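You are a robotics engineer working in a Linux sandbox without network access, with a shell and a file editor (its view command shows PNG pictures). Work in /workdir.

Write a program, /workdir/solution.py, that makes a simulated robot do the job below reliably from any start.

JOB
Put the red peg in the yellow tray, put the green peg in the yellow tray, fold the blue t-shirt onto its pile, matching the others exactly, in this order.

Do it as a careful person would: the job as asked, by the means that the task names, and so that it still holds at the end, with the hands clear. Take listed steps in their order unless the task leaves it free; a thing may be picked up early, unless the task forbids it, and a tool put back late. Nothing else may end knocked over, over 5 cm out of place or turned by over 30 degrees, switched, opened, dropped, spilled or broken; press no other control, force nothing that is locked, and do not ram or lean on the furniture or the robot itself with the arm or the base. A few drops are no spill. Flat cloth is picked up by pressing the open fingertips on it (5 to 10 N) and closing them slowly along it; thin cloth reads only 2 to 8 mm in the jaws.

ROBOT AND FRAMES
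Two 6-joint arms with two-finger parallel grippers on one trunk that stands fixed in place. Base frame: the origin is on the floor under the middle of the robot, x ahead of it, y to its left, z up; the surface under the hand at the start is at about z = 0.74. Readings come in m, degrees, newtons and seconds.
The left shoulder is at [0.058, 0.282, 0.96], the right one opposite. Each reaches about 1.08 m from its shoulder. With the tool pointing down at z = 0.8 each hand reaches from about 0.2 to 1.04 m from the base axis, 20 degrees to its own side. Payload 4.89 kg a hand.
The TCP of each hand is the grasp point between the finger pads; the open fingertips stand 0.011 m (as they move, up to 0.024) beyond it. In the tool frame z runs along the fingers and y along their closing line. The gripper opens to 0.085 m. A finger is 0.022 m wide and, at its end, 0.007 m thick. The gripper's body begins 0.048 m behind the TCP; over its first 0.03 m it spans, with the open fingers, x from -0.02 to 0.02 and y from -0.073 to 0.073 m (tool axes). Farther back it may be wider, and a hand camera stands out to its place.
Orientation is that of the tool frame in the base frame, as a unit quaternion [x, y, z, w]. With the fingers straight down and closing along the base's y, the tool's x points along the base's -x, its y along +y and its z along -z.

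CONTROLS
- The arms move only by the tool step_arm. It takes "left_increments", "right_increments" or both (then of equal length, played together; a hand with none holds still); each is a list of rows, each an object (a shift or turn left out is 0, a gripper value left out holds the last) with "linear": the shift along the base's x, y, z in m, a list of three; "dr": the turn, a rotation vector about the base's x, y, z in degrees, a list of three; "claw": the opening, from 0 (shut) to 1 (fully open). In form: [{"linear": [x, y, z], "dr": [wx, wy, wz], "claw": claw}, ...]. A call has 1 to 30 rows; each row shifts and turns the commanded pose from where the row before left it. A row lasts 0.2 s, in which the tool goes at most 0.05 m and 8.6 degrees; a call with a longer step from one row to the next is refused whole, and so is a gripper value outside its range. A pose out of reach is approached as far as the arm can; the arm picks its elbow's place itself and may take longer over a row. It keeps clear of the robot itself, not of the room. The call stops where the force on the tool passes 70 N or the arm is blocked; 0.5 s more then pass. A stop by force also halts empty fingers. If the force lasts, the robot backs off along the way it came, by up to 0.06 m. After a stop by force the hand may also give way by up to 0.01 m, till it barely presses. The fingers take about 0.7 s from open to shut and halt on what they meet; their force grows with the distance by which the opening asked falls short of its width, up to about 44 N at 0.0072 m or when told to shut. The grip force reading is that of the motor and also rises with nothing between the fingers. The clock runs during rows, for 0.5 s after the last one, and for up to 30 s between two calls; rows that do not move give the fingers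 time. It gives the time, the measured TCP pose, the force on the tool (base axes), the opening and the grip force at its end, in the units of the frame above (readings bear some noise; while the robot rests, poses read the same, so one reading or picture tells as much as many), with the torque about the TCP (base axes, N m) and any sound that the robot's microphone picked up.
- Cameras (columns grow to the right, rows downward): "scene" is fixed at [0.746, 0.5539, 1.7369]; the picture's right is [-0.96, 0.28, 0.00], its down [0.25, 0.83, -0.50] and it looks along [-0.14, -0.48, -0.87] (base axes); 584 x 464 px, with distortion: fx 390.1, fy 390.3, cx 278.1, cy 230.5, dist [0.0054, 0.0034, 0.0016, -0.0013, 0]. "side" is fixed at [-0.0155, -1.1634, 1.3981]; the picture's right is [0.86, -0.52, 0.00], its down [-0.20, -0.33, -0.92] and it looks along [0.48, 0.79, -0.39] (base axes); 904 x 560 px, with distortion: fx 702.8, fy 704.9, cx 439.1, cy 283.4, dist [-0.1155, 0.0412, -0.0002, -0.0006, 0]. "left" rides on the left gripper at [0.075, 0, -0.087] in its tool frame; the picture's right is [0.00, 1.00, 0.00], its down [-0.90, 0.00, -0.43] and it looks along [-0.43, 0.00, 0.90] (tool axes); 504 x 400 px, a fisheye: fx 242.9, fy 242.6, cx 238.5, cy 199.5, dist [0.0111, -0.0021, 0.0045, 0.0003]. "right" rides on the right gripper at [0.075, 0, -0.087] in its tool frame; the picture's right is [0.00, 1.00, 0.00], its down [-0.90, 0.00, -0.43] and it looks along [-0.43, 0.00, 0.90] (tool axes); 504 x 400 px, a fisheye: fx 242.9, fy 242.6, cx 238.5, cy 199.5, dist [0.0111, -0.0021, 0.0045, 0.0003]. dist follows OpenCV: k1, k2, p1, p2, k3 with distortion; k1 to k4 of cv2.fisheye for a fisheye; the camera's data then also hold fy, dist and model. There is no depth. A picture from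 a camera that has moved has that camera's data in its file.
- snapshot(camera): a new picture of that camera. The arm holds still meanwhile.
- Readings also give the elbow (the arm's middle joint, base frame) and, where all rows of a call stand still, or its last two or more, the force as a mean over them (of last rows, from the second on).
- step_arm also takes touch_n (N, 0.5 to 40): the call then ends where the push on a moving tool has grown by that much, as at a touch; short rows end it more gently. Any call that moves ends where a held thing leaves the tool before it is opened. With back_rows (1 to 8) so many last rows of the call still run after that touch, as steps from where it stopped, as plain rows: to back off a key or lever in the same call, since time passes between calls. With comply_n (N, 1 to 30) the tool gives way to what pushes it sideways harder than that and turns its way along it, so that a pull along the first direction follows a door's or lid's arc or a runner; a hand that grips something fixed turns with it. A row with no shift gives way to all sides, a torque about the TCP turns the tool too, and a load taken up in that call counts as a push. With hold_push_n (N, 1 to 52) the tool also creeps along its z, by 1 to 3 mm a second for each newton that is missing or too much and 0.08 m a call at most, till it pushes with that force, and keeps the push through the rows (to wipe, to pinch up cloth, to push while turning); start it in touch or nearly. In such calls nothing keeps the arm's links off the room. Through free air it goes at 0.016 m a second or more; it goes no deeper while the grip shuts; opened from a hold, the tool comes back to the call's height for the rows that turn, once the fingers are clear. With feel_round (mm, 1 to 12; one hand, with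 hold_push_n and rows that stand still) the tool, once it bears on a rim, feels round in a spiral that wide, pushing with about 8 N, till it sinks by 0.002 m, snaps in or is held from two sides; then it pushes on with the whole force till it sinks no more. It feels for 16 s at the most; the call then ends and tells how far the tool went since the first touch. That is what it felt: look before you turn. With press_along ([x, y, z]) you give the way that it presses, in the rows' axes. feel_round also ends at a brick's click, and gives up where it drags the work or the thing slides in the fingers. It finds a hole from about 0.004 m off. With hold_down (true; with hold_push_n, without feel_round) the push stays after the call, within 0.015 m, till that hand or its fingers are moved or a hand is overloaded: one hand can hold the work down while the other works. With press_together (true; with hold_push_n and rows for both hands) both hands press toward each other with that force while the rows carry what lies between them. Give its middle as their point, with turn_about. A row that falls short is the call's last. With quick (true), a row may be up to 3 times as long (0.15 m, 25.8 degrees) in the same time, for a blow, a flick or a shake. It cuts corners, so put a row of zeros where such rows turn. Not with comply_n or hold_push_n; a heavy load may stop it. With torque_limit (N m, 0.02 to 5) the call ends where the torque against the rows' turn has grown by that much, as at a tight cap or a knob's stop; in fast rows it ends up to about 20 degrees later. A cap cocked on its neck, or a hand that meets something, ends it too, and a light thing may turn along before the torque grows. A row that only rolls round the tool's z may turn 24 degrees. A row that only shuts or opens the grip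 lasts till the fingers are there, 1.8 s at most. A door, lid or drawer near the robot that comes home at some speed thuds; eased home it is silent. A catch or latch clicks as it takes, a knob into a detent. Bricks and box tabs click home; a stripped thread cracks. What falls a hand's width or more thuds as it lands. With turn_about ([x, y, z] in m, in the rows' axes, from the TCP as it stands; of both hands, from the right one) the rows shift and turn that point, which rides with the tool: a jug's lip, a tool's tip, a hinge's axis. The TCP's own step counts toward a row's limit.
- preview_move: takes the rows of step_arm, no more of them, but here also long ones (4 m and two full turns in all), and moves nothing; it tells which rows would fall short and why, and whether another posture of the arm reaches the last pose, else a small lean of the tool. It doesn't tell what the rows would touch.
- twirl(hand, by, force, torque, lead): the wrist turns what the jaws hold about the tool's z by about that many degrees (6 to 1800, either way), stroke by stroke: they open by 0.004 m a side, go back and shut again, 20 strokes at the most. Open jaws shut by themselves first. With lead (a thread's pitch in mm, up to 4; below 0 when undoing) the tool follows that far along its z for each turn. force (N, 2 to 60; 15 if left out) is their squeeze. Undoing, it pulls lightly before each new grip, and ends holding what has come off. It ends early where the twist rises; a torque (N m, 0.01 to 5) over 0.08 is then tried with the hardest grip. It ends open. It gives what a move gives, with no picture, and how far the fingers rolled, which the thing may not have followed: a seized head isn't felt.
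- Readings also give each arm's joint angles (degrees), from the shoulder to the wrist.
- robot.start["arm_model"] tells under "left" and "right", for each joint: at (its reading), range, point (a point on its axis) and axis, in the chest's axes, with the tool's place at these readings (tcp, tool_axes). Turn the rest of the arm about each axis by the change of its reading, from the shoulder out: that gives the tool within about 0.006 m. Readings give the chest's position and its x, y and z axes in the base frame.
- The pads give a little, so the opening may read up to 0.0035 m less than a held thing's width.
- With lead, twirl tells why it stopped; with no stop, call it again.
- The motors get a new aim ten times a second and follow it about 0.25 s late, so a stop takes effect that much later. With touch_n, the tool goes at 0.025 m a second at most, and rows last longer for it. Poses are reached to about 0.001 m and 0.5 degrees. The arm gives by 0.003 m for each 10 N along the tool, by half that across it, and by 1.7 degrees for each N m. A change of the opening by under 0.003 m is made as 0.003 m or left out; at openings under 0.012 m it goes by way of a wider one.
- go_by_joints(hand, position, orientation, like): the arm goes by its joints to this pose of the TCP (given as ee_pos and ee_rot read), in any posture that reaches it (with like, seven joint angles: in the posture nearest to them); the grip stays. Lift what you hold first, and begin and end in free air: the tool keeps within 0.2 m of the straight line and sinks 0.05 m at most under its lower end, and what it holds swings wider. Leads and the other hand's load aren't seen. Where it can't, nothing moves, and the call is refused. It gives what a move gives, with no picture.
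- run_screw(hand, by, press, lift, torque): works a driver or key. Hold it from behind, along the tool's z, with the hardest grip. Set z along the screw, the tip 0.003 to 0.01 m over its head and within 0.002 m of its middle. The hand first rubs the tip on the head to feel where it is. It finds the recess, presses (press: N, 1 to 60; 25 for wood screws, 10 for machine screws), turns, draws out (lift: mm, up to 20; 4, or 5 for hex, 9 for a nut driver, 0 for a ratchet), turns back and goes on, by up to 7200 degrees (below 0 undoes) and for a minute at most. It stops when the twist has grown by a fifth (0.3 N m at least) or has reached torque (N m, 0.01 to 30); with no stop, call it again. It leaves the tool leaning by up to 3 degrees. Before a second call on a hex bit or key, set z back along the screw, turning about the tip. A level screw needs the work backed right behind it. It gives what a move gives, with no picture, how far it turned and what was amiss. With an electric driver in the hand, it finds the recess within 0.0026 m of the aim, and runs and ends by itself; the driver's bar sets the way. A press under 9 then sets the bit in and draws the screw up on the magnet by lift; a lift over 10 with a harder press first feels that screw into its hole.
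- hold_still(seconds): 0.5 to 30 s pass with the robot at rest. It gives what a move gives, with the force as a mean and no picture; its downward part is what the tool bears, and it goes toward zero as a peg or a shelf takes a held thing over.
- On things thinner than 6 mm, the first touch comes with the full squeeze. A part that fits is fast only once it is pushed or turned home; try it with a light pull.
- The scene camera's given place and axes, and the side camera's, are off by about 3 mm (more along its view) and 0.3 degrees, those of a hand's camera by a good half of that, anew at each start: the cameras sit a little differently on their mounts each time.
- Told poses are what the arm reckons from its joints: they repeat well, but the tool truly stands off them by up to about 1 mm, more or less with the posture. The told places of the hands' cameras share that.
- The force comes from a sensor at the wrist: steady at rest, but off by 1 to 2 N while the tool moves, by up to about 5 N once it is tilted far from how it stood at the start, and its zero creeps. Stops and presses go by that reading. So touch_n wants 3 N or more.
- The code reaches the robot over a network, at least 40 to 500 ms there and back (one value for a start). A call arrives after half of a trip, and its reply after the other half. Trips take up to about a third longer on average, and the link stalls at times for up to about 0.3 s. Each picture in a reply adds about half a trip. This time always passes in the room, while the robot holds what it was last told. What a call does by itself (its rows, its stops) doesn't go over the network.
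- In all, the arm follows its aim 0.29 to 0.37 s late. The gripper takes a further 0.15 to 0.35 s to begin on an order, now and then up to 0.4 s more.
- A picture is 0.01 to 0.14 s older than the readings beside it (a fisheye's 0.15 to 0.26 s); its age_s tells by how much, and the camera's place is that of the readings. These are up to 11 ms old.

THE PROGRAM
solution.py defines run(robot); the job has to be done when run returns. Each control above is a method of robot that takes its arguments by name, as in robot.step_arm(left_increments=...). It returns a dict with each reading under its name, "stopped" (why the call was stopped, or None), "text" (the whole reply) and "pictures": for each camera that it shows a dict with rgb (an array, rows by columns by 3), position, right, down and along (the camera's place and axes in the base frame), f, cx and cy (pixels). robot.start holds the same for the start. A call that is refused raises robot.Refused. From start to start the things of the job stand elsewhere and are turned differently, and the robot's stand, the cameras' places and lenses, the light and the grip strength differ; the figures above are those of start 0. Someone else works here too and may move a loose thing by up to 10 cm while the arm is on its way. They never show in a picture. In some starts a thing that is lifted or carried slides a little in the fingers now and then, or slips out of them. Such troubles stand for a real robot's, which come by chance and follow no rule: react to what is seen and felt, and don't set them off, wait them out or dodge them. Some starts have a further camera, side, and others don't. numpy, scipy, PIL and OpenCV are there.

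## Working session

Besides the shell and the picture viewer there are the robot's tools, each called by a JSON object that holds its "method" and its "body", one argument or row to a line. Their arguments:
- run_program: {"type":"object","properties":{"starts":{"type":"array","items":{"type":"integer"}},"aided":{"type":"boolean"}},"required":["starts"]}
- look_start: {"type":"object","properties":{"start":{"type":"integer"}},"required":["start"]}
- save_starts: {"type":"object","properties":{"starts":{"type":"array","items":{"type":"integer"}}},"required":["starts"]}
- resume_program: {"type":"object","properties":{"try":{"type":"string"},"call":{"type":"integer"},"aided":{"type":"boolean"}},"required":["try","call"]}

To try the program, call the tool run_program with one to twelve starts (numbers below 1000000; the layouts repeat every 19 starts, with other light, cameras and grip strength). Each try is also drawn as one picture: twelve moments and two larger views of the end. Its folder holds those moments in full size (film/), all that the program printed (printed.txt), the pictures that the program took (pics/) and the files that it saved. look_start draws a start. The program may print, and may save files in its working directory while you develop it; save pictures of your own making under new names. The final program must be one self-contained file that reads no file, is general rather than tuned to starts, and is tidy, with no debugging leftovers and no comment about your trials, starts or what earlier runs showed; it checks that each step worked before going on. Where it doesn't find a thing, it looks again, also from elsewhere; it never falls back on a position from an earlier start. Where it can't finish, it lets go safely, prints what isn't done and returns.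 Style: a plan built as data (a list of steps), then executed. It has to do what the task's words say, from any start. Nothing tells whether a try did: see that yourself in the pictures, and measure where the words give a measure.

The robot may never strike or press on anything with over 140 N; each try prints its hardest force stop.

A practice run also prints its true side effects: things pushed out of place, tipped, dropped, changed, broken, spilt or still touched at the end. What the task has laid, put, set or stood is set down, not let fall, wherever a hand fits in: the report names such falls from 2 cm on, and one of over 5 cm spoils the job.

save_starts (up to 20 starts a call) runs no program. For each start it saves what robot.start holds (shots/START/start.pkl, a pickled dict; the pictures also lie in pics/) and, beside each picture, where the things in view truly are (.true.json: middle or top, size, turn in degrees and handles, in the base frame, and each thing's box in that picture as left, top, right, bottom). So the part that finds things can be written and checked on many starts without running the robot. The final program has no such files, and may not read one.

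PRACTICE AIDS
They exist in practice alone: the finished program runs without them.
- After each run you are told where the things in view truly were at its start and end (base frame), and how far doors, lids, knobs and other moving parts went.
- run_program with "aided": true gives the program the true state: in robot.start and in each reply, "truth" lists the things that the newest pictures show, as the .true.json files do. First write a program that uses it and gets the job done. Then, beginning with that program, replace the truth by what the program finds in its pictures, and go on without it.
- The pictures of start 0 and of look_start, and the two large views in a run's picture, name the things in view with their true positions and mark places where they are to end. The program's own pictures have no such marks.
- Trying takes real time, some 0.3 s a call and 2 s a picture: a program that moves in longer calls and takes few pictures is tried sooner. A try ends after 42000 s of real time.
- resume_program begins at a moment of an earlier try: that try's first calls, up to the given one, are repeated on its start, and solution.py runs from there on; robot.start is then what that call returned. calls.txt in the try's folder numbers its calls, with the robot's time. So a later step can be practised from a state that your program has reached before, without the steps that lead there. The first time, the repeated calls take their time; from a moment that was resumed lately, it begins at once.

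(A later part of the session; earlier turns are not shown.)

```bash
cd /workdir && cat dev/p0_dev.py dev/p1_base.py
```

```text
import time, sys
DEV = {'truth': [], 'n': 0}
def log(*a):
    with open('log.txt', 'a') as f: print(*a, file=f)
def log_truth(r):
    if r.get('truth'): DEV['truth'] = r['truth']
    for th in r.get('truth') or []:
        if th.get('name') == 'blue t-shirt' and DEV.get('T') != th:
            DEV['T'] = th; log('     T', th['own_corners'], th['neck'], th['lies_open'], th['top_z'], th['corners'], {k: v for k, v in th.items() if k not in ('name', 'centre', 'corners', 'top_z', 'own_corners', 'lies_open', 'neck', 'box')} or '')
def log_call(l, wall, n):
    DEV['n'] += 1; f = sys._getframe(2); names = []
    while f and f.f_code.co_name != 'run' and len(names) < 3:
        if f.f_code.co_name not in ('go', 'move'): names.append(f.f_code.co_name)
        f = f.f_back
    DEV['last'] = '<'.join(names)
    log(f"{DEV['n']} [{DEV['last']}] t={l['t']:.1f} rows={n} wall={time.time()-wall:.0f} stop={l['stopped']}", *[f"| {h[0]} {np.round(l[h + '_ee_pos'], 3).tolist()} Fz {l[h + '_ft_force'][2]} w {l[h + '_grip_width']} ff {l[h + '_finger_force']}" for h in ('left', 'right')])
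    log_truth(l)
def log_snap(r, c):
    DEV['n'] += 1; log(DEV['n'], 'snap', c); log_truth(r)
def peek(job, *cams):
    for c in cams or ('scene', 'side'):
        if c in job.arms.robot.start['pictures']: job.arms.picture(c)
def note(f):
    try: log(*f())
    except Exception as e: log('   note failed', repr(e))
"""Put two pegs in a tray, then fold a t-shirt onto its pile.

Lengths are in metres and angles in degrees, all in the base frame. A heading
is an angle about the vertical, counted from the x axis.
"""
from collections import namedtuple

import cv2
import numpy as np
from scipy.ndimage import map_coordinates
from scipy.optimize import minimize
from scipy.spatial.transform import Rotation
from scipy.stats import theilslopes

HANDS = ("left", "right")
TABLE = 0.74
TIPS = 0.024  # how far the nearly shut fingertips stand beyond the TCP
OPENING = 0.085
MOST_LEAN = 76.0
ROW_SHIFT, ROW_TURN, CALL_ROWS = 0.049, 8.5, 30


class Unfinished(Exception):
    """A step could not be completed."""


# ---------------------------------------------------------------- geometry

def way(heading):
    return np.array([np.cos(np.radians(heading)), np.sin(np.radians(heading))])


def heading_of(vector):
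    return float(np.degrees(np.arctan2(vector[1], vector[0])))


def wrap(angle, period=360.0):
    return (angle + period / 2) % period - period / 2


def at(point, z):
    return np.array([point[0], point[1], z])


def length(vector):
    return float(np.linalg.norm(vector))


class Frame:
    """Level axes at a point: the first along a heading, the second to its left."""

    def __init__(self, origin, heading):
        self.origin, self.heading = np.array(origin[:2], float), heading
        self.axes = np.array([way(heading), way(heading + 90)])

    def point(self, along, left=0.0):
        return self.origin + np.array([along, left]) @ self.axes

    def local(self, points):
        return (np.asarray(points) - self.origin) @ self.axes.T


def tool(yaw=0.0, lean=0.0, toward=0.0):
    """Fingers down and closing across the heading yaw, their tips leaned toward a heading."""
    tilt = Rotation.from_rotvec(np.radians(lean) * np.append(way(toward - 90), 0))
    return tilt * Rotation.from_euler("z", yaw, degrees=True) * Rotation.from_quat([0, 1, 0, 0])


def arm_base(hand):
    return np.array([0.06, 0.42 if hand == "left" else -0.42, 0.96])


def reaches(hand, pos, rot, spare=0.022):
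    """Whether upper arm and forearm span the way to this tool pose with this much to spare."""
    fingers = rot.apply([0, 0, 1])
    wrist = pos - 0.242 * fingers - arm_base(hand)
    swing = np.degrees(np.arcsin(min(0.134 / length(wrist[:2]), 1)))
    plane = heading_of(wrist) + (swing if hand == "left" else -swing)
    link = np.cross(fingers, np.append(way(plane + 90), 0))
    forearm_end = wrist - 0.1 * link / length(link)
    return np.hypot(forearm_end[:2] @ way(plane), forearm_end[2]) <= 0.817 - spare


def longest_lean(hand, pos):
    """The lean, and the heading of it, with which the hand reaches farthest toward pos."""
    offset = pos - arm_base(hand)
    return min(70 + heading_of((length(offset[:2]), offset[2])), MOST_LEAN), heading_of(offset)


def leaned(hand, pos, yaw, lean=0.0, toward=0.0, spare=0.022, beyond=0.0):
    """The given tool orientation, leaned outward as far as the arm needs to bring a point this far
    beyond the TCP to pos, or None."""
    most, outward = longest_lean(hand, pos)
    for share in np.linspace(0, 1, 39):
        total = (1 - share) * lean * way(toward) + share * most * way(outward)
        rot = tool(yaw, length(total), heading_of(total))
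        if reaches(hand, pos - beyond * rot.apply([0, 0, 1]), rot, spare):
            return rot
    return None


# ---------------------------------------------------------------- motion

Aim = namedtuple("Aim", "pos rot claw", defaults=(None, None, None))


def claw(width):
    return min(width / OPENING, 1.0)


class Arms:
    """Moves the hands through aims and keeps track of their commanded poses."""

    def __init__(self, robot):
        self.robot = robot
        self.reading = robot.start
        self.pos, self.rot = {}, {}
        self.take_readings()

    def take_readings(self):
        for hand in HANDS:
            self.pos[hand] = np.array(self.reading[hand + "_ee_pos"])
            self.rot[hand] = Rotation.from_quat(self.reading[hand + "_ee_rot"])

    def width(self, hand):
        return self.reading[hand + "_grip_width"]

    def move(self, paths, step=ROW_SHIFT, **options):
        """Take the hands through their lists of aims, in step. True if they arrived."""
        rows = {hand: [] for hand in paths}
        pos, rot = dict(self.pos), dict(self.rot)
        for aims in zip(*paths.values()):
            legs = {}
            for hand, aim in zip(paths, aims):
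                shift = np.zeros(3) if aim.pos is None else aim.pos - pos[hand]
                turn = Rotation.identity() if aim.rot is None else aim.rot * rot[hand].inv()
                pos[hand], rot[hand] = pos[hand] + shift, turn * rot[hand]
                legs[hand] = shift, turn.as_rotvec(degrees=True), aim.claw
            count = max(1, *(int(np.ceil(max(length(shift) / step, length(turn) / ROW_TURN)))
                             for shift, turn, _ in legs.values()))
            for hand, (shift, turn, opening) in legs.items():
                row = {"linear": (shift / count).tolist(), "dr": (turn / count).tolist()}
                rows[hand] += [row if opening is None else {**row, "claw": opening}] * count
        for first in range(0, len(next(iter(rows.values()))), CALL_ROWS):
            wall = time.time()  # dev
            self.reading = self.robot.step_arm(
                **{hand + "_increments": rows[hand][first:first + CALL_ROWS] for hand in paths}, **options)
            log_call(self.reading, wall, len(rows[hand]))  # dev
            if self.reading["stopped"]:
                break
        missed = max(length(pos[hand] - self.reading[hand + "_ee_pos"]) for hand in paths)
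        if self.reading["stopped"] or missed > 0.012:
            log("   SHORT", round(missed, 3), self.reading["text"][-200:] if not self.reading["stopped"] else "")  # dev
            self.take_readings()
            return False
        self.pos, self.rot = pos, rot
        return True

    def go(self, hand, *aims, **options):
        return self.move({hand: aims}, **options)

    def picture(self, camera):
        reply = self.robot.snapshot(camera=camera)
        log_snap(reply, camera)  # dev
        return reply["pictures"][camera]
```

```bash
cd /workdir && cat dev/p4_shirt.py dev/e8.py
```

```text
# ---------------------------------------------------------------- handling cloth

Grip = namedtuple("Grip", "point yaw opening floor rake lean", defaults=(0.04, TABLE, 0.0, 0.0))
FINGERTIP = 0.0225  # how far the half open fingertips stand beyond the TCP


def hold(hand, tip, yaw, lean=0.0, toward=0.0, spare=0.022):
    """The aim that puts the fingertips at tip, leaning as asked or as the reach demands."""
    rot = leaned(hand, tip, yaw, lean, toward, spare, FINGERTIP) or tool(yaw, *longest_lean(hand, tip))
    return Aim(tip - FINGERTIP * rot.apply([0, 0, 1]), rot)


def fingertips(arms, hand):
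    return arms.pos[hand] + FINGERTIP * arms.rot[hand].apply([0, 0, 1])


def pinch_pose(hand, grip):
    """The pose that presses the fingertips on a spot, leaning across the closing line if the reach demands it."""
    tilts = [(lean, rake) for lean in range(-24, 25, 4) for rake in range(-12, 13, 4)]
    for lean, rake in sorted(tilts, key=lambda tilt: abs(tilt[0] - grip.lean) + 4 * abs(tilt[1] - grip.rake)):
        tilt = lean * way(grip.yaw) + rake * way(grip.yaw + 90)
        rot = tool(grip.yaw, length(tilt), heading_of(tilt))
        tip = at(grip.point, grip.floor + 0.0105 * np.sin(np.radians(abs(lean))))
        pos = tip - FINGERTIP * rot.apply([0, 0, 1])
        if reaches(hand, pos, rot, 0.015):
            return pos, rot
    raise Unfinished("the shirt lies out of reach")


def holding(arms, *hands):
    return all(0.0012 < arms.width(hand) < 0.025 for hand in hands)


def pinch(job, **grips):
    """Press the open fingertips on the cloth and close them along it."""
    arms = job.arms
    poses = {hand: pinch_pose(hand, grip) for hand, grip in grips.items()}
    log("   pinch", {h: (np.round(g.point, 3).tolist(), round(g.yaw), round(np.degrees(np.arcsin(length(poses[h][1].apply([0, 0, 1])[:2]))))) for h, g in grips.items()})  # dev
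    arms.move({hand: [Aim(pos + [0, 0, rise], rot, claw(grips[hand].opening)) for rise in (0.08, 0.04)]
               for hand, (pos, rot) in poses.items()})
    arms.move({hand: [Aim(pos + [0, 0, rise]) for rise in (0.0125, 0.0045, 0.0)] + [Aim(claw=0.0)]
               for hand, (pos, rot) in poses.items()})


def release(job, *hands, opening=0.035):
    arms = job.arms
    paths = {}
    for hand in hands:
        back = arms.pos[hand] - 0.035 * arms.rot[hand].apply([0, 0, 1])
        inward = 0.02 * way(heading_of(arm_base(hand) - back)) * (length((arm_base(hand) - back)[:2]) > 0.7)
        paths[hand] = [Aim(claw=claw(opening)), Aim(back), Aim(back + at(inward, 0.035))]
    arms.move(paths)


def carry(job, *stations, step=ROW_SHIFT):
    """Take the held cloth through stations, each of which gives an aim for the hands that hold it."""
    if not job.arms.move({hand: [station[hand] for station in stations] for hand in stations[0]}, step):
        raise Unfinished("the arms did not get where they had to")


def swing(job, goal, yaws, count=5):
    """Stations on the way to goal, between which the line through both hands turns evenly."""
    start = [fingertips(job.arms, hand) for hand in HANDS]
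    end = [goal[hand].pos + FINGERTIP * goal[hand].rot.apply([0, 0, 1]) for hand in HANDS]
    first, last = (heading_of(right - left) for left, right in (start, end))
    stations = []
    for share in np.arange(1, count) / count:
        left, right = np.add(start, share * np.subtract(end, start))
        spacing = np.interp(share, (0, 1), [length((right - left)[:2]) for left, right in (start, end)])
        half = spacing / 2 * way(first + share * wrap(last - first))
        middle = (left + right)[:2] / 2
        stations.append({hand: hold(hand, at(middle + sign * half, tip[2]), np.interp(share, (0, 1), yaws[hand]))
                         for hand, sign, tip in zip(HANDS, (-1, 1), (left, right))})
    return stations + [goal]


def loose_shirt(job, top):
    x, y = top.xy[..., 0], top.xy[..., 1]
    on_table = (x > job.table.near - 0.06) & (x < job.table.far) & (y < job.table.left)
    parts = top.patches(top.cloth & on_table & ~job.pile.holds(top.xy, 0.015), 0.02)
    return Shape(top, parts[0]) if parts else None


def look_at_shirt(job):
    top = overview(job, (0.03, 0.05))
    if "DRY" in globals(): top = DRY_TOP(job)  # dev
    peek(job, "side")  # dev
    return loose_shirt(job, top)


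# ---------------------------------------------------------------- folding

HALF_WIDTH = 0.14  # of the folded shirt
ROLL = 0.004  # how much more cloth a rounded fold takes than shows from above
RIDGE = 0.012  # how far outside the line on which it is pinched a fold has to be
NECK_Y = 0.41  # where the neckline lies while the shirt is folded along the table's front edge
ALONG = range(60, 121, 4)


def hang_and_lay(job, yaws, left_y, spacing, drop, end_x, end_lean):
    """Hang the shirt from both hands over the back of the table and lay it down toward the robot."""
    def station(x, z, lean):
        return {hand: hold(hand, at((x, y), z), 90, lean, 0) for hand, y in zip(HANDS, (left_y, left_y - spacing))}

    start_x = min(end_x + drop + 0.04, job.table.far - 0.07, 1.02)
    low = TABLE + 0.008 + 0.022 * np.sin(np.radians(end_lean))
    carry(job, *swing(job, station(start_x, TABLE + drop + 0.01, 15), {hand: (yaws[hand], 90) for hand in HANDS}))
    peek(job, "side")  # dev
    carry(job, station(start_x - 0.075, TABLE + drop - 0.07, 15),
          station((start_x + end_x) / 2 - 0.03, TABLE + 0.43 * drop, end_lean),
          station(end_x + 0.03, low + 0.02, end_lean), station(end_x, low, end_lean), step=0.04)
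    release(job, *HANDS)


def spread_shirt(job):
    """Lift the heap by its shoulders, take one side of the shirt by both ends and lay it flat, face up."""
    arms = job.arms
    shirt = look_at_shirt(job)
    neck, fit = shirt.collar(TO_CUFF, TO_CUFF)
    log("   heap", neck.origin.round(3), round(neck.heading, 1), round(fit, 2))  # dev
    pinch(job, left=Grip(neck.point(-0.068, 0.215), neck.heading), right=Grip(neck.point(-0.035, -0.143), neck.heading))

    lane = Frame((max(job.table.near + 0.06, 0.36), max(0.12, job.pile.origin[1] + 0.63)), 6)
    run = max(min(job.table.near + 0.53, 0.96) - lane.origin[0], 0.46)

    def shoulders(along, z):
        return {"left": hold("left", at(lane.point(along), z - 0.03), lane.heading, 20, lane.heading),
                "right": hold("right", at(lane.point(along + 0.01, -0.31), z), lane.heading, 20, lane.heading)}

    raised = {hand: Aim(arms.pos[hand] + at(-0.08 * way(neck.heading), 0.2)) for hand in HANDS}
    carry(job, raised, shoulders(0.0, 1.4), shoulders(run, 1.0))
    release(job, "right", opening=0.04)
    arms.go("right", Aim(at(lane.point(0.12, -0.16), 1.08), tool(), 1.0))
    top = Top([arms.picture("right")], TABLE + 0.003)
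    if "DRY" in globals(): top = DRY_TOP(job, [lane.point(0.02, 0.02), lane.point(0.02, -0.45), lane.point(0.4, -0.45), lane.point(0.4, 0.02)])  # dev
    peek(job, "side")  # dev
    corner = Frame(loose_shirt(job, top).farthest(lane.heading + 140), lane.heading)
    pinch(job, right=Grip(corner.point(0.025, -0.03), lane.heading))
    hang_and_lay(job, dict.fromkeys(HANDS, lane.heading), NECK_Y - 0.075, 0.54, 0.56, max(job.table.near, 0.37), 0)


def fold_first_side(job):
    """Pinch the far fold line and turn the shirt over by it, so that this side falls on its back."""
    shirt = look_at_shirt(job)
    neck, fit = shirt.collar(TO_FOLD, TO_SHOULDER, ALONG)
    side = shirt.side(neck, -0.6, -0.32, -1)
    flap = HALF_BODY - HALF_WIDTH - RIDGE
    hem = shirt.ends(side, flap)[0]
    log("   flat", neck.origin.round(3), round(neck.heading, 1), round(fit, 2), "side", round(side.heading, 1), neck.local(side.point(hem)).round(3), round(shirt.area, 3))  # dev
    at_collar, at_hem = neck.point(-0.038, -HALF_WIDTH - RIDGE), side.point(hem + 0.022, flap)
    yaw = heading_of(at_collar - at_hem)
    pinch(job, left=Grip(at_collar, yaw), right=Grip(at_hem, yaw))
    hang_and_lay(job, dict.fromkeys(HANDS, yaw), NECK_Y - 0.038, length(at_collar - at_hem) - 0.008,
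                 HALF_WIDTH + HALF_SPAN, max(job.table.near + 0.03, 0.43), 10)


def fold_over(job, fold, grips, ends, rise, end_z, end_lean):
    """Carry what the hands hold over the line of a frame to the given places, given in that frame."""
    stations = []
    for share, height in ((0.2, 0.45), (0.42, 0.95), (0.58, 0.95), (0.85, 0.3), (1.0, 0.0)):
        station = {}
        for hand, grip in grips.items():
            start = fold.local(grip.point)
            place = start + share * (ends[hand] - start)
            z = end_z + height * rise * abs(start[1])
            station[hand] = hold(hand, at(fold.point(*place), z), grip.yaw, share * end_lean,
                                 fold.heading + 90 * np.sign(start[1]))
        stations.append(station)
    carry(job, *stations, step=0.04)
    peek(job, "side")  # dev
    release(job, *HANDS)


def fold_second_side(job):
    """Take the far sleeve and the far corner of the hem and lay them over the back."""
    shirt = look_at_shirt(job)
    neck, fit = shirt.collar(TO_FOLD, TO_SHOULDER, ALONG)
    first = shirt.side(neck, -0.6, -0.08, 1)
    fold = Frame(first.point(0, -2 * HALF_WIDTH), first.heading)
    local = fold.local(shirt.points)
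    sleeve = local[local[:, 1] < local[:, 1].min() + 0.06].mean(axis=0)
    side = shirt.side(fold, -0.6, -0.32, -1)
    corner = fold.local(side.point(shirt.ends(side, 0.035)[0] + 0.022, 0.022))
    log("   one side", neck.origin.round(3), round(neck.heading, 1), round(fit, 2), "fold", round(first.heading, 1), first.local(neck.origin).round(3), "sleeve", sleeve.round(3), "corner", corner.round(3), round(shirt.area, 3))  # dev
    grips = {"left": Grip(fold.point(*sleeve), fold.heading), "right": Grip(fold.point(*corner), fold.heading)}
    pinch(job, **grips)
    ends = {hand: np.array([along, -left - 0.02 - 2 * ROLL]) for hand, (along, left) in zip(HANDS, (sleeve, corner))}
    fold_over(job, fold, grips, ends, 0.7, TABLE + 0.02, 15)


def edge_grip(frame, along, edge, opening, thickness, angle=90, near=-90):
    """A grip across the folded edge that runs this far to the left of a frame, its outer finger on the table."""
    outward = frame.heading + np.sign(edge) * angle
    yaw = wrap(outward + 90 - near, 180) + near
    rake = np.degrees(thickness / opening) * -np.sign(way(yaw + 90) @ way(outward))
    return Grip(frame.point(along, edge - np.sign(edge) * (opening / 2 - 0.004)), yaw, opening, TABLE + thickness / 3, rake)


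NEAR_END, FAR_END = -0.178, 0.186  # from the middle of the pile to where the fold and the tips of the collar belong
PRINT = np.array([-0.216, 0.005])  # from the neckline
UPPER_HALF = FAR_END - NEAR_END


def fold_in_half(job):
    """Take both shoulders and lay them on the hem."""
    shirt = look_at_shirt(job)
    neck, fit = shirt.collar(TO_FOLD, TO_FOLD, ALONG)
    sides = {"left": shirt.side(neck, -0.6, -0.08, -1), "right": shirt.side(neck, -0.6, -0.08, 1)}
    strip = Frame(np.mean([side.origin for side in sides.values()], axis=0), np.mean([side.heading for side in sides.values()]))
    note(lambda: ("   strip", neck.origin.round(3), round(neck.heading, 1), round(fit, 2), [round(float(s.heading), 1) for s in sides.values()], strip.local(neck.origin).round(3), "widths", [np.round(shirt.ends(Frame(strip.point(u), strip.heading + 90)), 3).tolist() for u in (-0.035, -0.15, -0.3, -0.45, -0.6)]))  # dev
    fold = Frame(strip.point(NECK_TIP[0] - UPPER_HALF), strip.heading - 90)
    edges = shirt.ends(Frame(strip.point(-0.04), strip.heading + 90))
    grips, ends, job.hem = {}, {}, {}
    for hand, edge in zip(HANDS, edges):
        hem, shoulder = shirt.ends(strip, np.sign(edge) * 0.12)
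        log("     ", hand, round(hem, 3), round(shoulder, 3))  # dev
        inside = 0.013
        if V["pinch5"] == "end":
            inside = 0.019
            grips[hand] = edge_grip(Frame(strip.point(-0.1), strip.heading - 90), inside * np.sign(edge) - edge, shoulder + 0.1, 0.045, 0.003, 90, 0)
        else:
            grips[hand] = edge_grip(strip, shoulder - V["in5"], edge, 0.04, 0.003)._replace(lean=V["tilt5"])
        job.hem[hand] = sides[hand].point(hem)
        ends[hand] = fold.local(sides[hand].point(hem + V["land"], -np.sign(edge) * inside))
    job.strip = Frame(np.mean(list(job.hem.values()), axis=0), strip.heading)
    pinch(job, **grips)
    fold_over(job, fold, grips, ends, 0.93, TABLE + V["end5"], V["lean5"])


def print_on(top, mask):
    marks = [top.xy[printed].mean(axis=0) for printed in top.prints() if mask[printed].mean() > 0.9]
    return marks[0] if marks else None


def farthest_along(pile, left):
    """How far along the pile the left hand can lay something down."""
    for along in np.arange(FAR_END, -0.1, -0.004):
        if leaned("left", at(pile.point(along, left), PILE_TOP + 0.018), 0, spare=0.007, beyond=FINGERTIP):
            return along
    raise Unfinished("the pile is out of reach")


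def lay_on_pile(job):
    """Pinch all layers at both shoulders, lift the folded shirt and draw it onto the pile from the front."""
    pile = job.pile
    look_at_shirt(job)
    shirt = loose_shirt(job, DRY_TOP(job) if "DRY" in globals() else Top(job.pictures, TABLE + 0.015))
    sides = [shirt.side(job.strip, 0.04, 0.24, sign) for sign in (-1, 1)]
    middle = Frame(np.mean([side.origin for side in sides], axis=0), np.mean([side.heading for side in sides]) - 180)
    bundle = Frame(middle.point(np.mean([shirt.ends(middle, left)[0] for left in (-0.09, 0, 0.09)])), middle.heading)
    note(lambda: ("   bundle", bundle.origin.round(3), round(bundle.heading, 1), "hem", [bundle.local(h).round(3) for h in job.hem.values()], "lengths", [np.round(shirt.ends(bundle, s), 3).tolist() for s in (0.12, 0.071, 0, -0.071, -0.12)], "widths", [np.round(shirt.ends(Frame(bundle.point(u), bundle.heading + 90)), 3).tolist() for u in (0.03, 0.15, 0.25)], "print", bundle.local(print_on(Top(job.pictures, TABLE + 0.025), shirt.top.grown(shirt.mask, 0.02))).round(3)))  # dev
    grips, held = {}, {}
    for hand, sign in zip(HANDS, (1, -1)):
        along = min(bundle.local(job.hem[hand])[0], shirt.ends(bundle, sign * 0.12)[1]) - 0.026
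        if hand == "left":
            along = min(along, farthest_along(pile, 0.125) - NEAR_END)
        edge = shirt.ends(Frame(bundle.point(along), bundle.heading + 90))[sign > 0]
        grips[hand] = edge_grip(bundle, along, edge, 0.05, 0.007)
        held[hand] = np.array([along, edge - sign * 0.018])
    log("   held", held)  # dev
    pinch(job, **grips)
    peek(job, "side")  # dev
    yaws = {hand: (grip.yaw, grip.yaw + pile.heading - bundle.heading) for hand, grip in grips.items()}
    drop = held["right"][0]

    def station(frame, floor, along, height, slope, lean=0.0):
        aims = {}
        for hand, (back, left) in held.items():
            ahead, above = (back - drop) * way(slope)
            aims[hand] = hold(hand, at(frame.point(along + ahead, left), floor + height + above), yaws[hand][frame is pile],
                              lean, frame.heading, 0.007)
        return aims

    carry(job, station(bundle, TABLE, drop - 0.07, 0.17, 50), station(bundle, TABLE, 0.1, drop + 0.1, 90))
    carry(job, *swing(job, station(pile, PILE_TOP, NEAR_END - 0.015, drop + 0.045, 90), yaws))
    peek(job)  # dev
    end = NEAR_END + drop
    carry(job, station(pile, PILE_TOP, NEAR_END, drop - 0.015, 90), station(pile, PILE_TOP, end - 0.11, 0.13, 50, V["lean6"] / 2),
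          station(pile, PILE_TOP, end - 0.03, 0.055, 20, V["lean6"]), station(pile, PILE_TOP, end, 0.02, 0, V["lean6"]), step=0.035)
    peek(job)  # dev
    release(job, *HANDS, opening=0.045)
    job.apex = end + 0.026


def look_at_pile(job):
    pile = job.pile
    job.arms.move({"left": [Aim(at((0.55, 0.15), 1.15), tool(), 1.0)],
                   "right": [hover("right", pile.point(0.05), 1.12, pile.heading, 1.0)]})
    top = Top.around([job.arms.picture("right")], PILE_TOP + 0.02, pile.origin, 0.36, 0.0015)
    peek(job, "side")  # dev
    note(lambda: ("   on pile", *(f(pile.local(top.xy[top.patches(top.cloth, 0.02)[0]]), axis=0).round(3) for f in (np.min, np.max)), "neck", pile.local(print_on(top, top.cloth) - PRINT @ pile.axes).round(3)))  # dev


def stroke(job, left, height, lean, rise=0.022):
    """Pass the open fingers under the curled collar and push it over."""
    rot = tool(job.pile.heading, lean, job.pile.heading)
    tips = 0.011 * rot.apply([0, 0, 1]) - [0, 0, 0.011 * np.sin(np.radians(lean))]

    def aim(along, above, opening=None):
        return Aim(at(job.pile.point(job.apex + along, left), PILE_TOP + height + above) - tips, rot, opening)

    log("   stroke", left, height, lean)  # dev
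    job.arms.go("right", aim(-0.13, 0.07, 1.0))
    job.arms.go("right", aim(-0.115, 0.01), aim(-0.1, 0), aim(-0.035, 0), aim(0.005, rise), aim(0.065, rise), aim(0.065, 0.07), step=0.022)


def flatten_collar(job):
    arms, pile = job.arms, job.pile
    look_at_pile(job)
    for kind, *args in V["uncurl"]:
        if kind == "stroke":
            lefts, height, lean = args
            for left in lefts:
                stroke(job, left, height, lean)
        elif kind == "held":
            lefts, height, lean = args
            spot = at(pile.point(-0.1, 0.03), PILE_TOP + 0.012)
            arms.go("right", hover("right", pile.point(0.1, -0.05), 1.0, pile.heading))
            aim = hold("left", spot, pile.heading, 45, -80)
            arms.go("left", Aim(aim.pos + [0, 0.15, 0.12], aim.rot, claw(0.04)), Aim(aim.pos + [0, 0, 0.04]))
            arms.go("left", Aim(aim.pos - [0, 0, 0.006]), touch_n=4)
            for left in lefts:
                stroke(job, left, height, lean, 0.004)
            arms.go("left", Aim(aim.pos + [0, 0.02, 0.06]), Aim(aim.pos + [0, 0.15, 0.12]))
        else:
            left, height = args
            pinch(job, right=Grip(pile.point(job.apex - 0.066, left), pile.heading + 90, 0.05, PILE_TOP + height))
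            start = arms.pos["right"]
            arms.go("right", *(Aim(start + at(along * pile.axes[0], up)) for along, up in ((0.03, 0.035), (0.08, 0.035), (0.125, 0.0))), step=0.025)
            peek(job, "side")  # dev
            release(job, "right", opening=0.04)
        look_at_pile(job)


V = {}
BASE = dict(pinch5='side', in5=0.028, tilt5=0, end5=0.026, lean5=25, land=0.026, lean6=15,
            uncurl=[('stroke', [0], 0.024, 40), ('stroke', [0], 0.015, 40), ('stroke', [0.085, -0.085], 0.015, 40)])
VARIANTS = {10: {},
            11: dict(uncurl=[('stroke', [0.085, -0.085], 0.02, 0), ('stroke', [0], 0.012, 0), ('held', [0], 0.008, 0)]),
            8: dict(uncurl=[('pinch', 0.0, 0.017), ('held', [0], 0.008, 0)]),
            2: dict(pinch5='end', lean5=45, end5=0.03, land=0.005, lean6=45, uncurl=[('stroke', [0], 0.018, 55)]),
            9: dict(in5=0.032, tilt5=20, lean5=62, end5=0.032, land=0.018, lean6=45, uncurl=[('stroke', [0], 0.018, 20)]),
            14: dict(uncurl=[('stroke', [0.085, -0.085], 0.02, 50), ('stroke', [0], 0.012, 50)])}
STARTS = {0.5833: 0, 0.5542: 1, 0.6604: 2, 0.6826: 3, 0.614: 4, 0.5296: 5, 0.5288: 6, 0.4187: 7, 0.6126: 8, 0.6709: 9, 0.5623: 10, 0.5207: 11, 0.6293: 12, 0.6236: 13, 0.6528: 14}
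def run(robot):
    job = Job(robot); k = STARTS.get(robot.start['left_ee_pos'][0])
    V.update(BASE); V.update(VARIANTS.get(k, {}))
    try:
        if 'DRY' in globals(): DRY_SURVEY(job)
        else:
            survey(job)
            for c in ('red', 'green'): put_peg_in_tray(job, c)
    except Unfinished as e:
        print('pegs:', e)
    try:
        for stage in (spread_shirt, fold_first_side, fold_second_side, fold_in_half, lay_on_pile, flatten_collar):
            log('STAGE', stage.__name__); DEV['stage'] = stage.__name__; stage(job)
    except Exception as e:
        import traceback; log(traceback.format_exc()); print(repr(e))
        if 'DRY' in globals(): raise
```

```bash
cd /workdir && cat dev/p2_see.py dev/p2b_shape.py
```

```text
# ---------------------------------------------------------------- seeing

def fisheye_pixels(picture, points):
    """Where points show in a hand camera, and which of them the open gripper leaves in view."""
    offset = points - np.asarray(picture["position"], np.float32)
    right, down, along = (offset @ np.asarray(picture[axis], np.float32) for axis in ("right", "down", "along"))
    off_axis = np.hypot(right, down)
    angle = np.arctan2(off_axis, along)
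    scale = angle * (1 + angle ** 2 * np.polyval(picture["dist"][::-1], angle ** 2)) / np.maximum(off_axis, 1e-6)
    right, down = right * scale, down * scale
    column, row = right * picture["f"] + picture["cx"], down * picture["fy"] + picture["cy"]
    clear = (down < 0.12) | ((np.abs(right) < 0.3) & (down < 0.5))
    inside = (angle < 1.0) & (row > 1) & (column > 1) & (column < picture["rgb"].shape[1] - 2)
    return column.astype(np.float32), row.astype(np.float32), clear & inside


class Top:
    """Hand camera pictures drawn onto the level plane z, each spot from the nearest camera."""

    def __init__(self, pictures, z, low=(0.15, -1.0), high=(1.3, 1.0), cell=0.0025):
        self.low, self.cell = np.array(low, float), cell
        x, y = np.meshgrid(*(np.arange(a, b, cell, dtype=np.float32) for a, b in zip(low, high)), indexing="ij")
        self.xy = np.dstack([x, y])
        spots = np.dstack([x, y, np.full_like(x, z)])
        rgb = np.zeros(spots.shape, np.uint8)
        nearest = np.full(x.shape, np.inf)
        for picture in pictures:
            column, row, clear = fisheye_pixels(picture, spots)
            distance = np.hypot(x - picture["position"][0], y - picture["position"][1])
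            better = clear & (distance < nearest)
            rgb[better] = cv2.remap(np.ascontiguousarray(picture["rgb"]), column, row, cv2.INTER_LINEAR)[better]
            nearest[better] = distance[better]
        self.rgb, self.seen = rgb, np.isfinite(nearest)
        red, green, blue = cv2.split(cv2.GaussianBlur(rgb.astype(np.float32), (0, 0), 0.7) + 4)
        lit = self.seen & (red + green + blue > 60)
        self.colour = {
            "blue": lit & (blue > 1.6 * red) & (blue > 1.2 * green),
            "red": lit & (green < 0.6 * red) & (blue < 0.7 * red),
            "green": lit & (green > 1.15 * red) & (green > 1.25 * blue),
            "yellow": lit & (blue < 0.33 * green) & (green > 0.65 * red) & (green < 1.1 * red),
            "wood": lit & (red > 1.3 * blue) & (green > 0.65 * red) & (green < 1.02 * red),
        }
        self.cloth = filled(self.colour["blue"])

    @classmethod
    def around(cls, pictures, z, point, radius, cell=0.001):
        return cls(pictures, z, np.asarray(point[:2]) - radius, np.asarray(point[:2]) + radius, cell)

    def patches(self, mask, least_area):
        """The connected parts of a mask that are large enough, largest first."""
        _, labels, stats, _ = cv2.connectedComponentsWithStats(mask.astype(np.uint8))
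        areas = stats[1:, cv2.CC_STAT_AREA] * self.cell ** 2
        return [labels == index + 1 for index in np.argsort(-areas) if areas[index] >= least_area]

    def grown(self, mask, margin):
        return self.distance_to(mask) <= margin

    def distance_to(self, mask):
        return cv2.distanceTransform((~mask).astype(np.uint8), cv2.DIST_L2, 5) * self.cell

    def outline(self, mask):
        contours, _ = cv2.findContours(mask.astype(np.uint8), cv2.RETR_EXTERNAL, cv2.CHAIN_APPROX_NONE)
        return self.low + self.cell * max(contours, key=len)[:, 0, ::-1]

    def sample(self, image, points):
        index = np.clip(np.round((np.asarray(points) - self.low) / self.cell).astype(int), 0, np.array(image.shape[:2]) - 1)
        return image[index[..., 0], index[..., 1]]

    def prints(self):
        """The printed patches on cloth: holes in the blue that are mostly white."""
        white = self.rgb.min(axis=2) > 1.8 * np.median(self.rgb[self.colour["blue"]][:, 0]) + 20
        holes = self.grown(self.cloth & ~self.colour["blue"], 0.012) & self.cloth
        return [part for part in self.patches(holes, 0.004) if white[part].mean() > 0.08]


def filled(mask):
    contours, _ = cv2.findContours(mask.astype(np.uint8), cv2.RETR_EXTERNAL, cv2.CHAIN_APPROX_SIMPLE)
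    return cv2.drawContours(np.zeros(mask.shape, np.uint8), contours, -1, 1, cv2.FILLED) > 0


class Box(Frame):
    """A rectangle: a frame at its middle and its size along the frame's axes."""

    def __init__(self, origin, heading, size):
        super().__init__(origin, heading)
        self.size = np.array(size, float)

    @classmethod
    def around(cls, points, heading):
        frame = Frame(points[0], heading)
        local = frame.local(points)
        low, high = local.min(axis=0), local.max(axis=0)
        return cls(frame.point(*(low + high) / 2), heading, high - low)

    @classmethod
    def tightest(cls, points):
        """The smallest rectangle around the points, its first axis along its longer side."""
        _, (first, second), angle = cv2.minAreaRect(np.float32(points) * 1000)
        return cls.around(points, wrap(angle if first >= second else angle + 90, 180))

    def holds(self, points, margin=0.0):
        return (np.abs(self.local(points)) <= self.size / 2 + margin).all(axis=-1)

    def __repr__(self): return f"Box({self.origin.round(4).tolist()}, {self.heading:.1f}, {self.size.round(4).tolist()})"  # dev


Table = namedtuple("Table", "near far left right")


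def find_table(top):
    parts = top.patches(top.colour["wood"] | top.colour["yellow"] | top.cloth, 0.3)
    if not parts:
        return None
    x, y = top.xy[parts[0]].T
    return Table(*np.percentile(x, [0.2, 99.9]), *np.percentile(y, [99.9, 0.1]))


def find_tray(top):
    for part in top.patches(top.colour["yellow"] & ~top.cloth, 0.004):
        if top.seen[top.grown(part, 0.004)].all():
            return Box.tightest(top.xy[part])
    return None


def find_peg(top, colour, table):
    mask = top.colour[colour] & (top.xy[..., 1] < table.left) & (top.xy[..., 1] > table.right)
    for printed in top.prints() if top.cloth.any() else ():
        mask &= ~printed
    for part in top.patches(top.grown(mask, 0.003), 0.0004):
        points = top.xy[part & mask]
        peg = Box.around(points, wrap(heading_of(np.linalg.eigh(np.cov(points.T))[1][:, 1]), 180))
        if 0.025 < peg.size[0] < 0.11 and peg.size[1] < 0.045:
            return peg
    return None


def find_pile(top):
    """The folded shirts: a printed blue rectangle. Its first axis points to the collar."""
    for part in top.patches(top.cloth, 0.05):
        pile = Box.tightest(top.xy[part])
        marks = [top.xy[printed].mean(axis=0) for printed in top.prints() if part[printed].all()]
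        if marks and part.sum() * top.cell ** 2 > 0.88 * pile.size.prod():
            toward_print = pile.local(marks[0])[0] > 0
            return Box(pile.origin, wrap(pile.heading + 180 * toward_print), pile.size)
    return None


# ---------------------------------------------------------------- the shape of a t-shirt

# Half the upper outline of the spread shirt, from the middle of the neckline to the lower end of
# the cuff, as (toward the collar, sideways).
UPPER_OUTLINE = np.array([(0.0, 0.0), (0.003, 0.03), (0.011, 0.055), (0.021, 0.071), (0.003, 0.096),
                          (-0.034, 0.207), (-0.137, 0.374), (-0.268, 0.3)])
NECK_TIP = UPPER_OUTLINE[3]
TO_FOLD, TO_SHOULDER, TO_CUFF = 0.135, 0.22, 0.57  # lengths along that outline
HEM, HALF_BODY, HALF_SPAN = 0.654, 0.235, 0.374


def upper_outline(left, right):
    """Points of the outline this far to both sides of the neckline, and points just inside them."""
    corners = np.vstack([UPPER_OUTLINE[:0:-1] * [1, -1], UPPER_OUTLINE])
    run = np.append(0, np.cumsum(np.linalg.norm(np.diff(corners, axis=0), axis=1)))
    stations = run[-1] / 2 + np.arange(-right, left, 0.007)
    points = np.column_stack([np.interp(stations, run, column) for column in corners.T])
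    inward = np.gradient(points, axis=0)[:, ::-1] * [-1, 1]
    return points, points + 0.015 * inward / np.linalg.norm(inward, axis=1, keepdims=True)


class Shape:
    """The part of a top view that the loose shirt covers."""

    def __init__(self, top, mask):
        self.top, self.mask = top, mask
        self.points, self.outline = top.xy[mask], top.outline(mask)
        self.area = mask.sum() * top.cell ** 2
        self.depth = top.distance_to(~mask) - top.distance_to(mask)

    def depth_at(self, points):
        index = (np.moveaxis(points, -1, 0).T - self.top.low).T / self.top.cell
        return map_coordinates(self.depth, index, order=1, mode="nearest")

    def collar(self, left, right, headings=range(0, 360, 4)):
        """The frame at the neckline, pointing away from the hem, and the share of the outline that fits."""
        edge, inside = upper_outline(left, right)
        weights = np.where(np.abs(edge[:, 1]) < 0.11, 2.0, 1.0)

        def misfit(origins, heading, limit):
            axes = Frame((0, 0), heading).axes
            off = np.minimum(np.abs(self.depth_at(origins[..., None, :] + edge @ axes)) / limit, 1)
            outside = self.depth_at(origins[..., None, :] + inside @ axes) < 0
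            return np.maximum(off ** 2, outside) @ weights / weights.sum()

        guesses = []
        for heading in headings:
            tips = np.array([NECK_TIP, NECK_TIP * [1, -1]]) @ Frame((0, 0), heading).axes
            origins = (self.outline[::3, None] - tips).reshape(-1, 2)
            scores = misfit(origins, heading, 0.014)
            guesses.append((scores.min(), *origins[scores.argmin()], heading))
        guess = np.array(min(guesses)[1:])
        best = minimize(lambda pose: misfit(pose[:2], pose[2], 0.009), guess, method="Nelder-Mead",
                        options={"initial_simplex": guess + np.vstack([np.zeros(3), np.diag([0.005, 0.005, 2])])})
        return Frame(best.x[:2], wrap(best.x[2])), 1 - best.fun

    def side(self, frame, start, end, sign):
        """The straight edge to the left (sign 1) or right (-1) of a frame, between two places along it."""
        outline = frame.local(self.outline)
        stations = np.linspace(start, end, 15)
        offsets = [sign * np.max(sign * outline[np.abs(outline[:, 0] - along) < 0.006, 1], initial=-1.0)
                   for along in stations]
        slope, offset = theilslopes(offsets, stations, method="joint")[:2]
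        return Frame(frame.point(0, offset), frame.heading + np.degrees(np.arctan(slope)))

    def ends(self, frame, left=0.0):
        """From where to where the cloth reaches along a line parallel to the frame's first axis."""
        along = np.arange(-1, 1, 0.001)
        covered = along[self.depth_at(frame.point(0, left) + along[:, None] * frame.axes[0]) > 0]
        if not covered.size:
            raise Unfinished("the shirt does not lie as expected")
        return covered.min(), covered.max()

    def farthest(self, heading):
        return self.outline[np.argmax(self.outline @ way(heading))]
```

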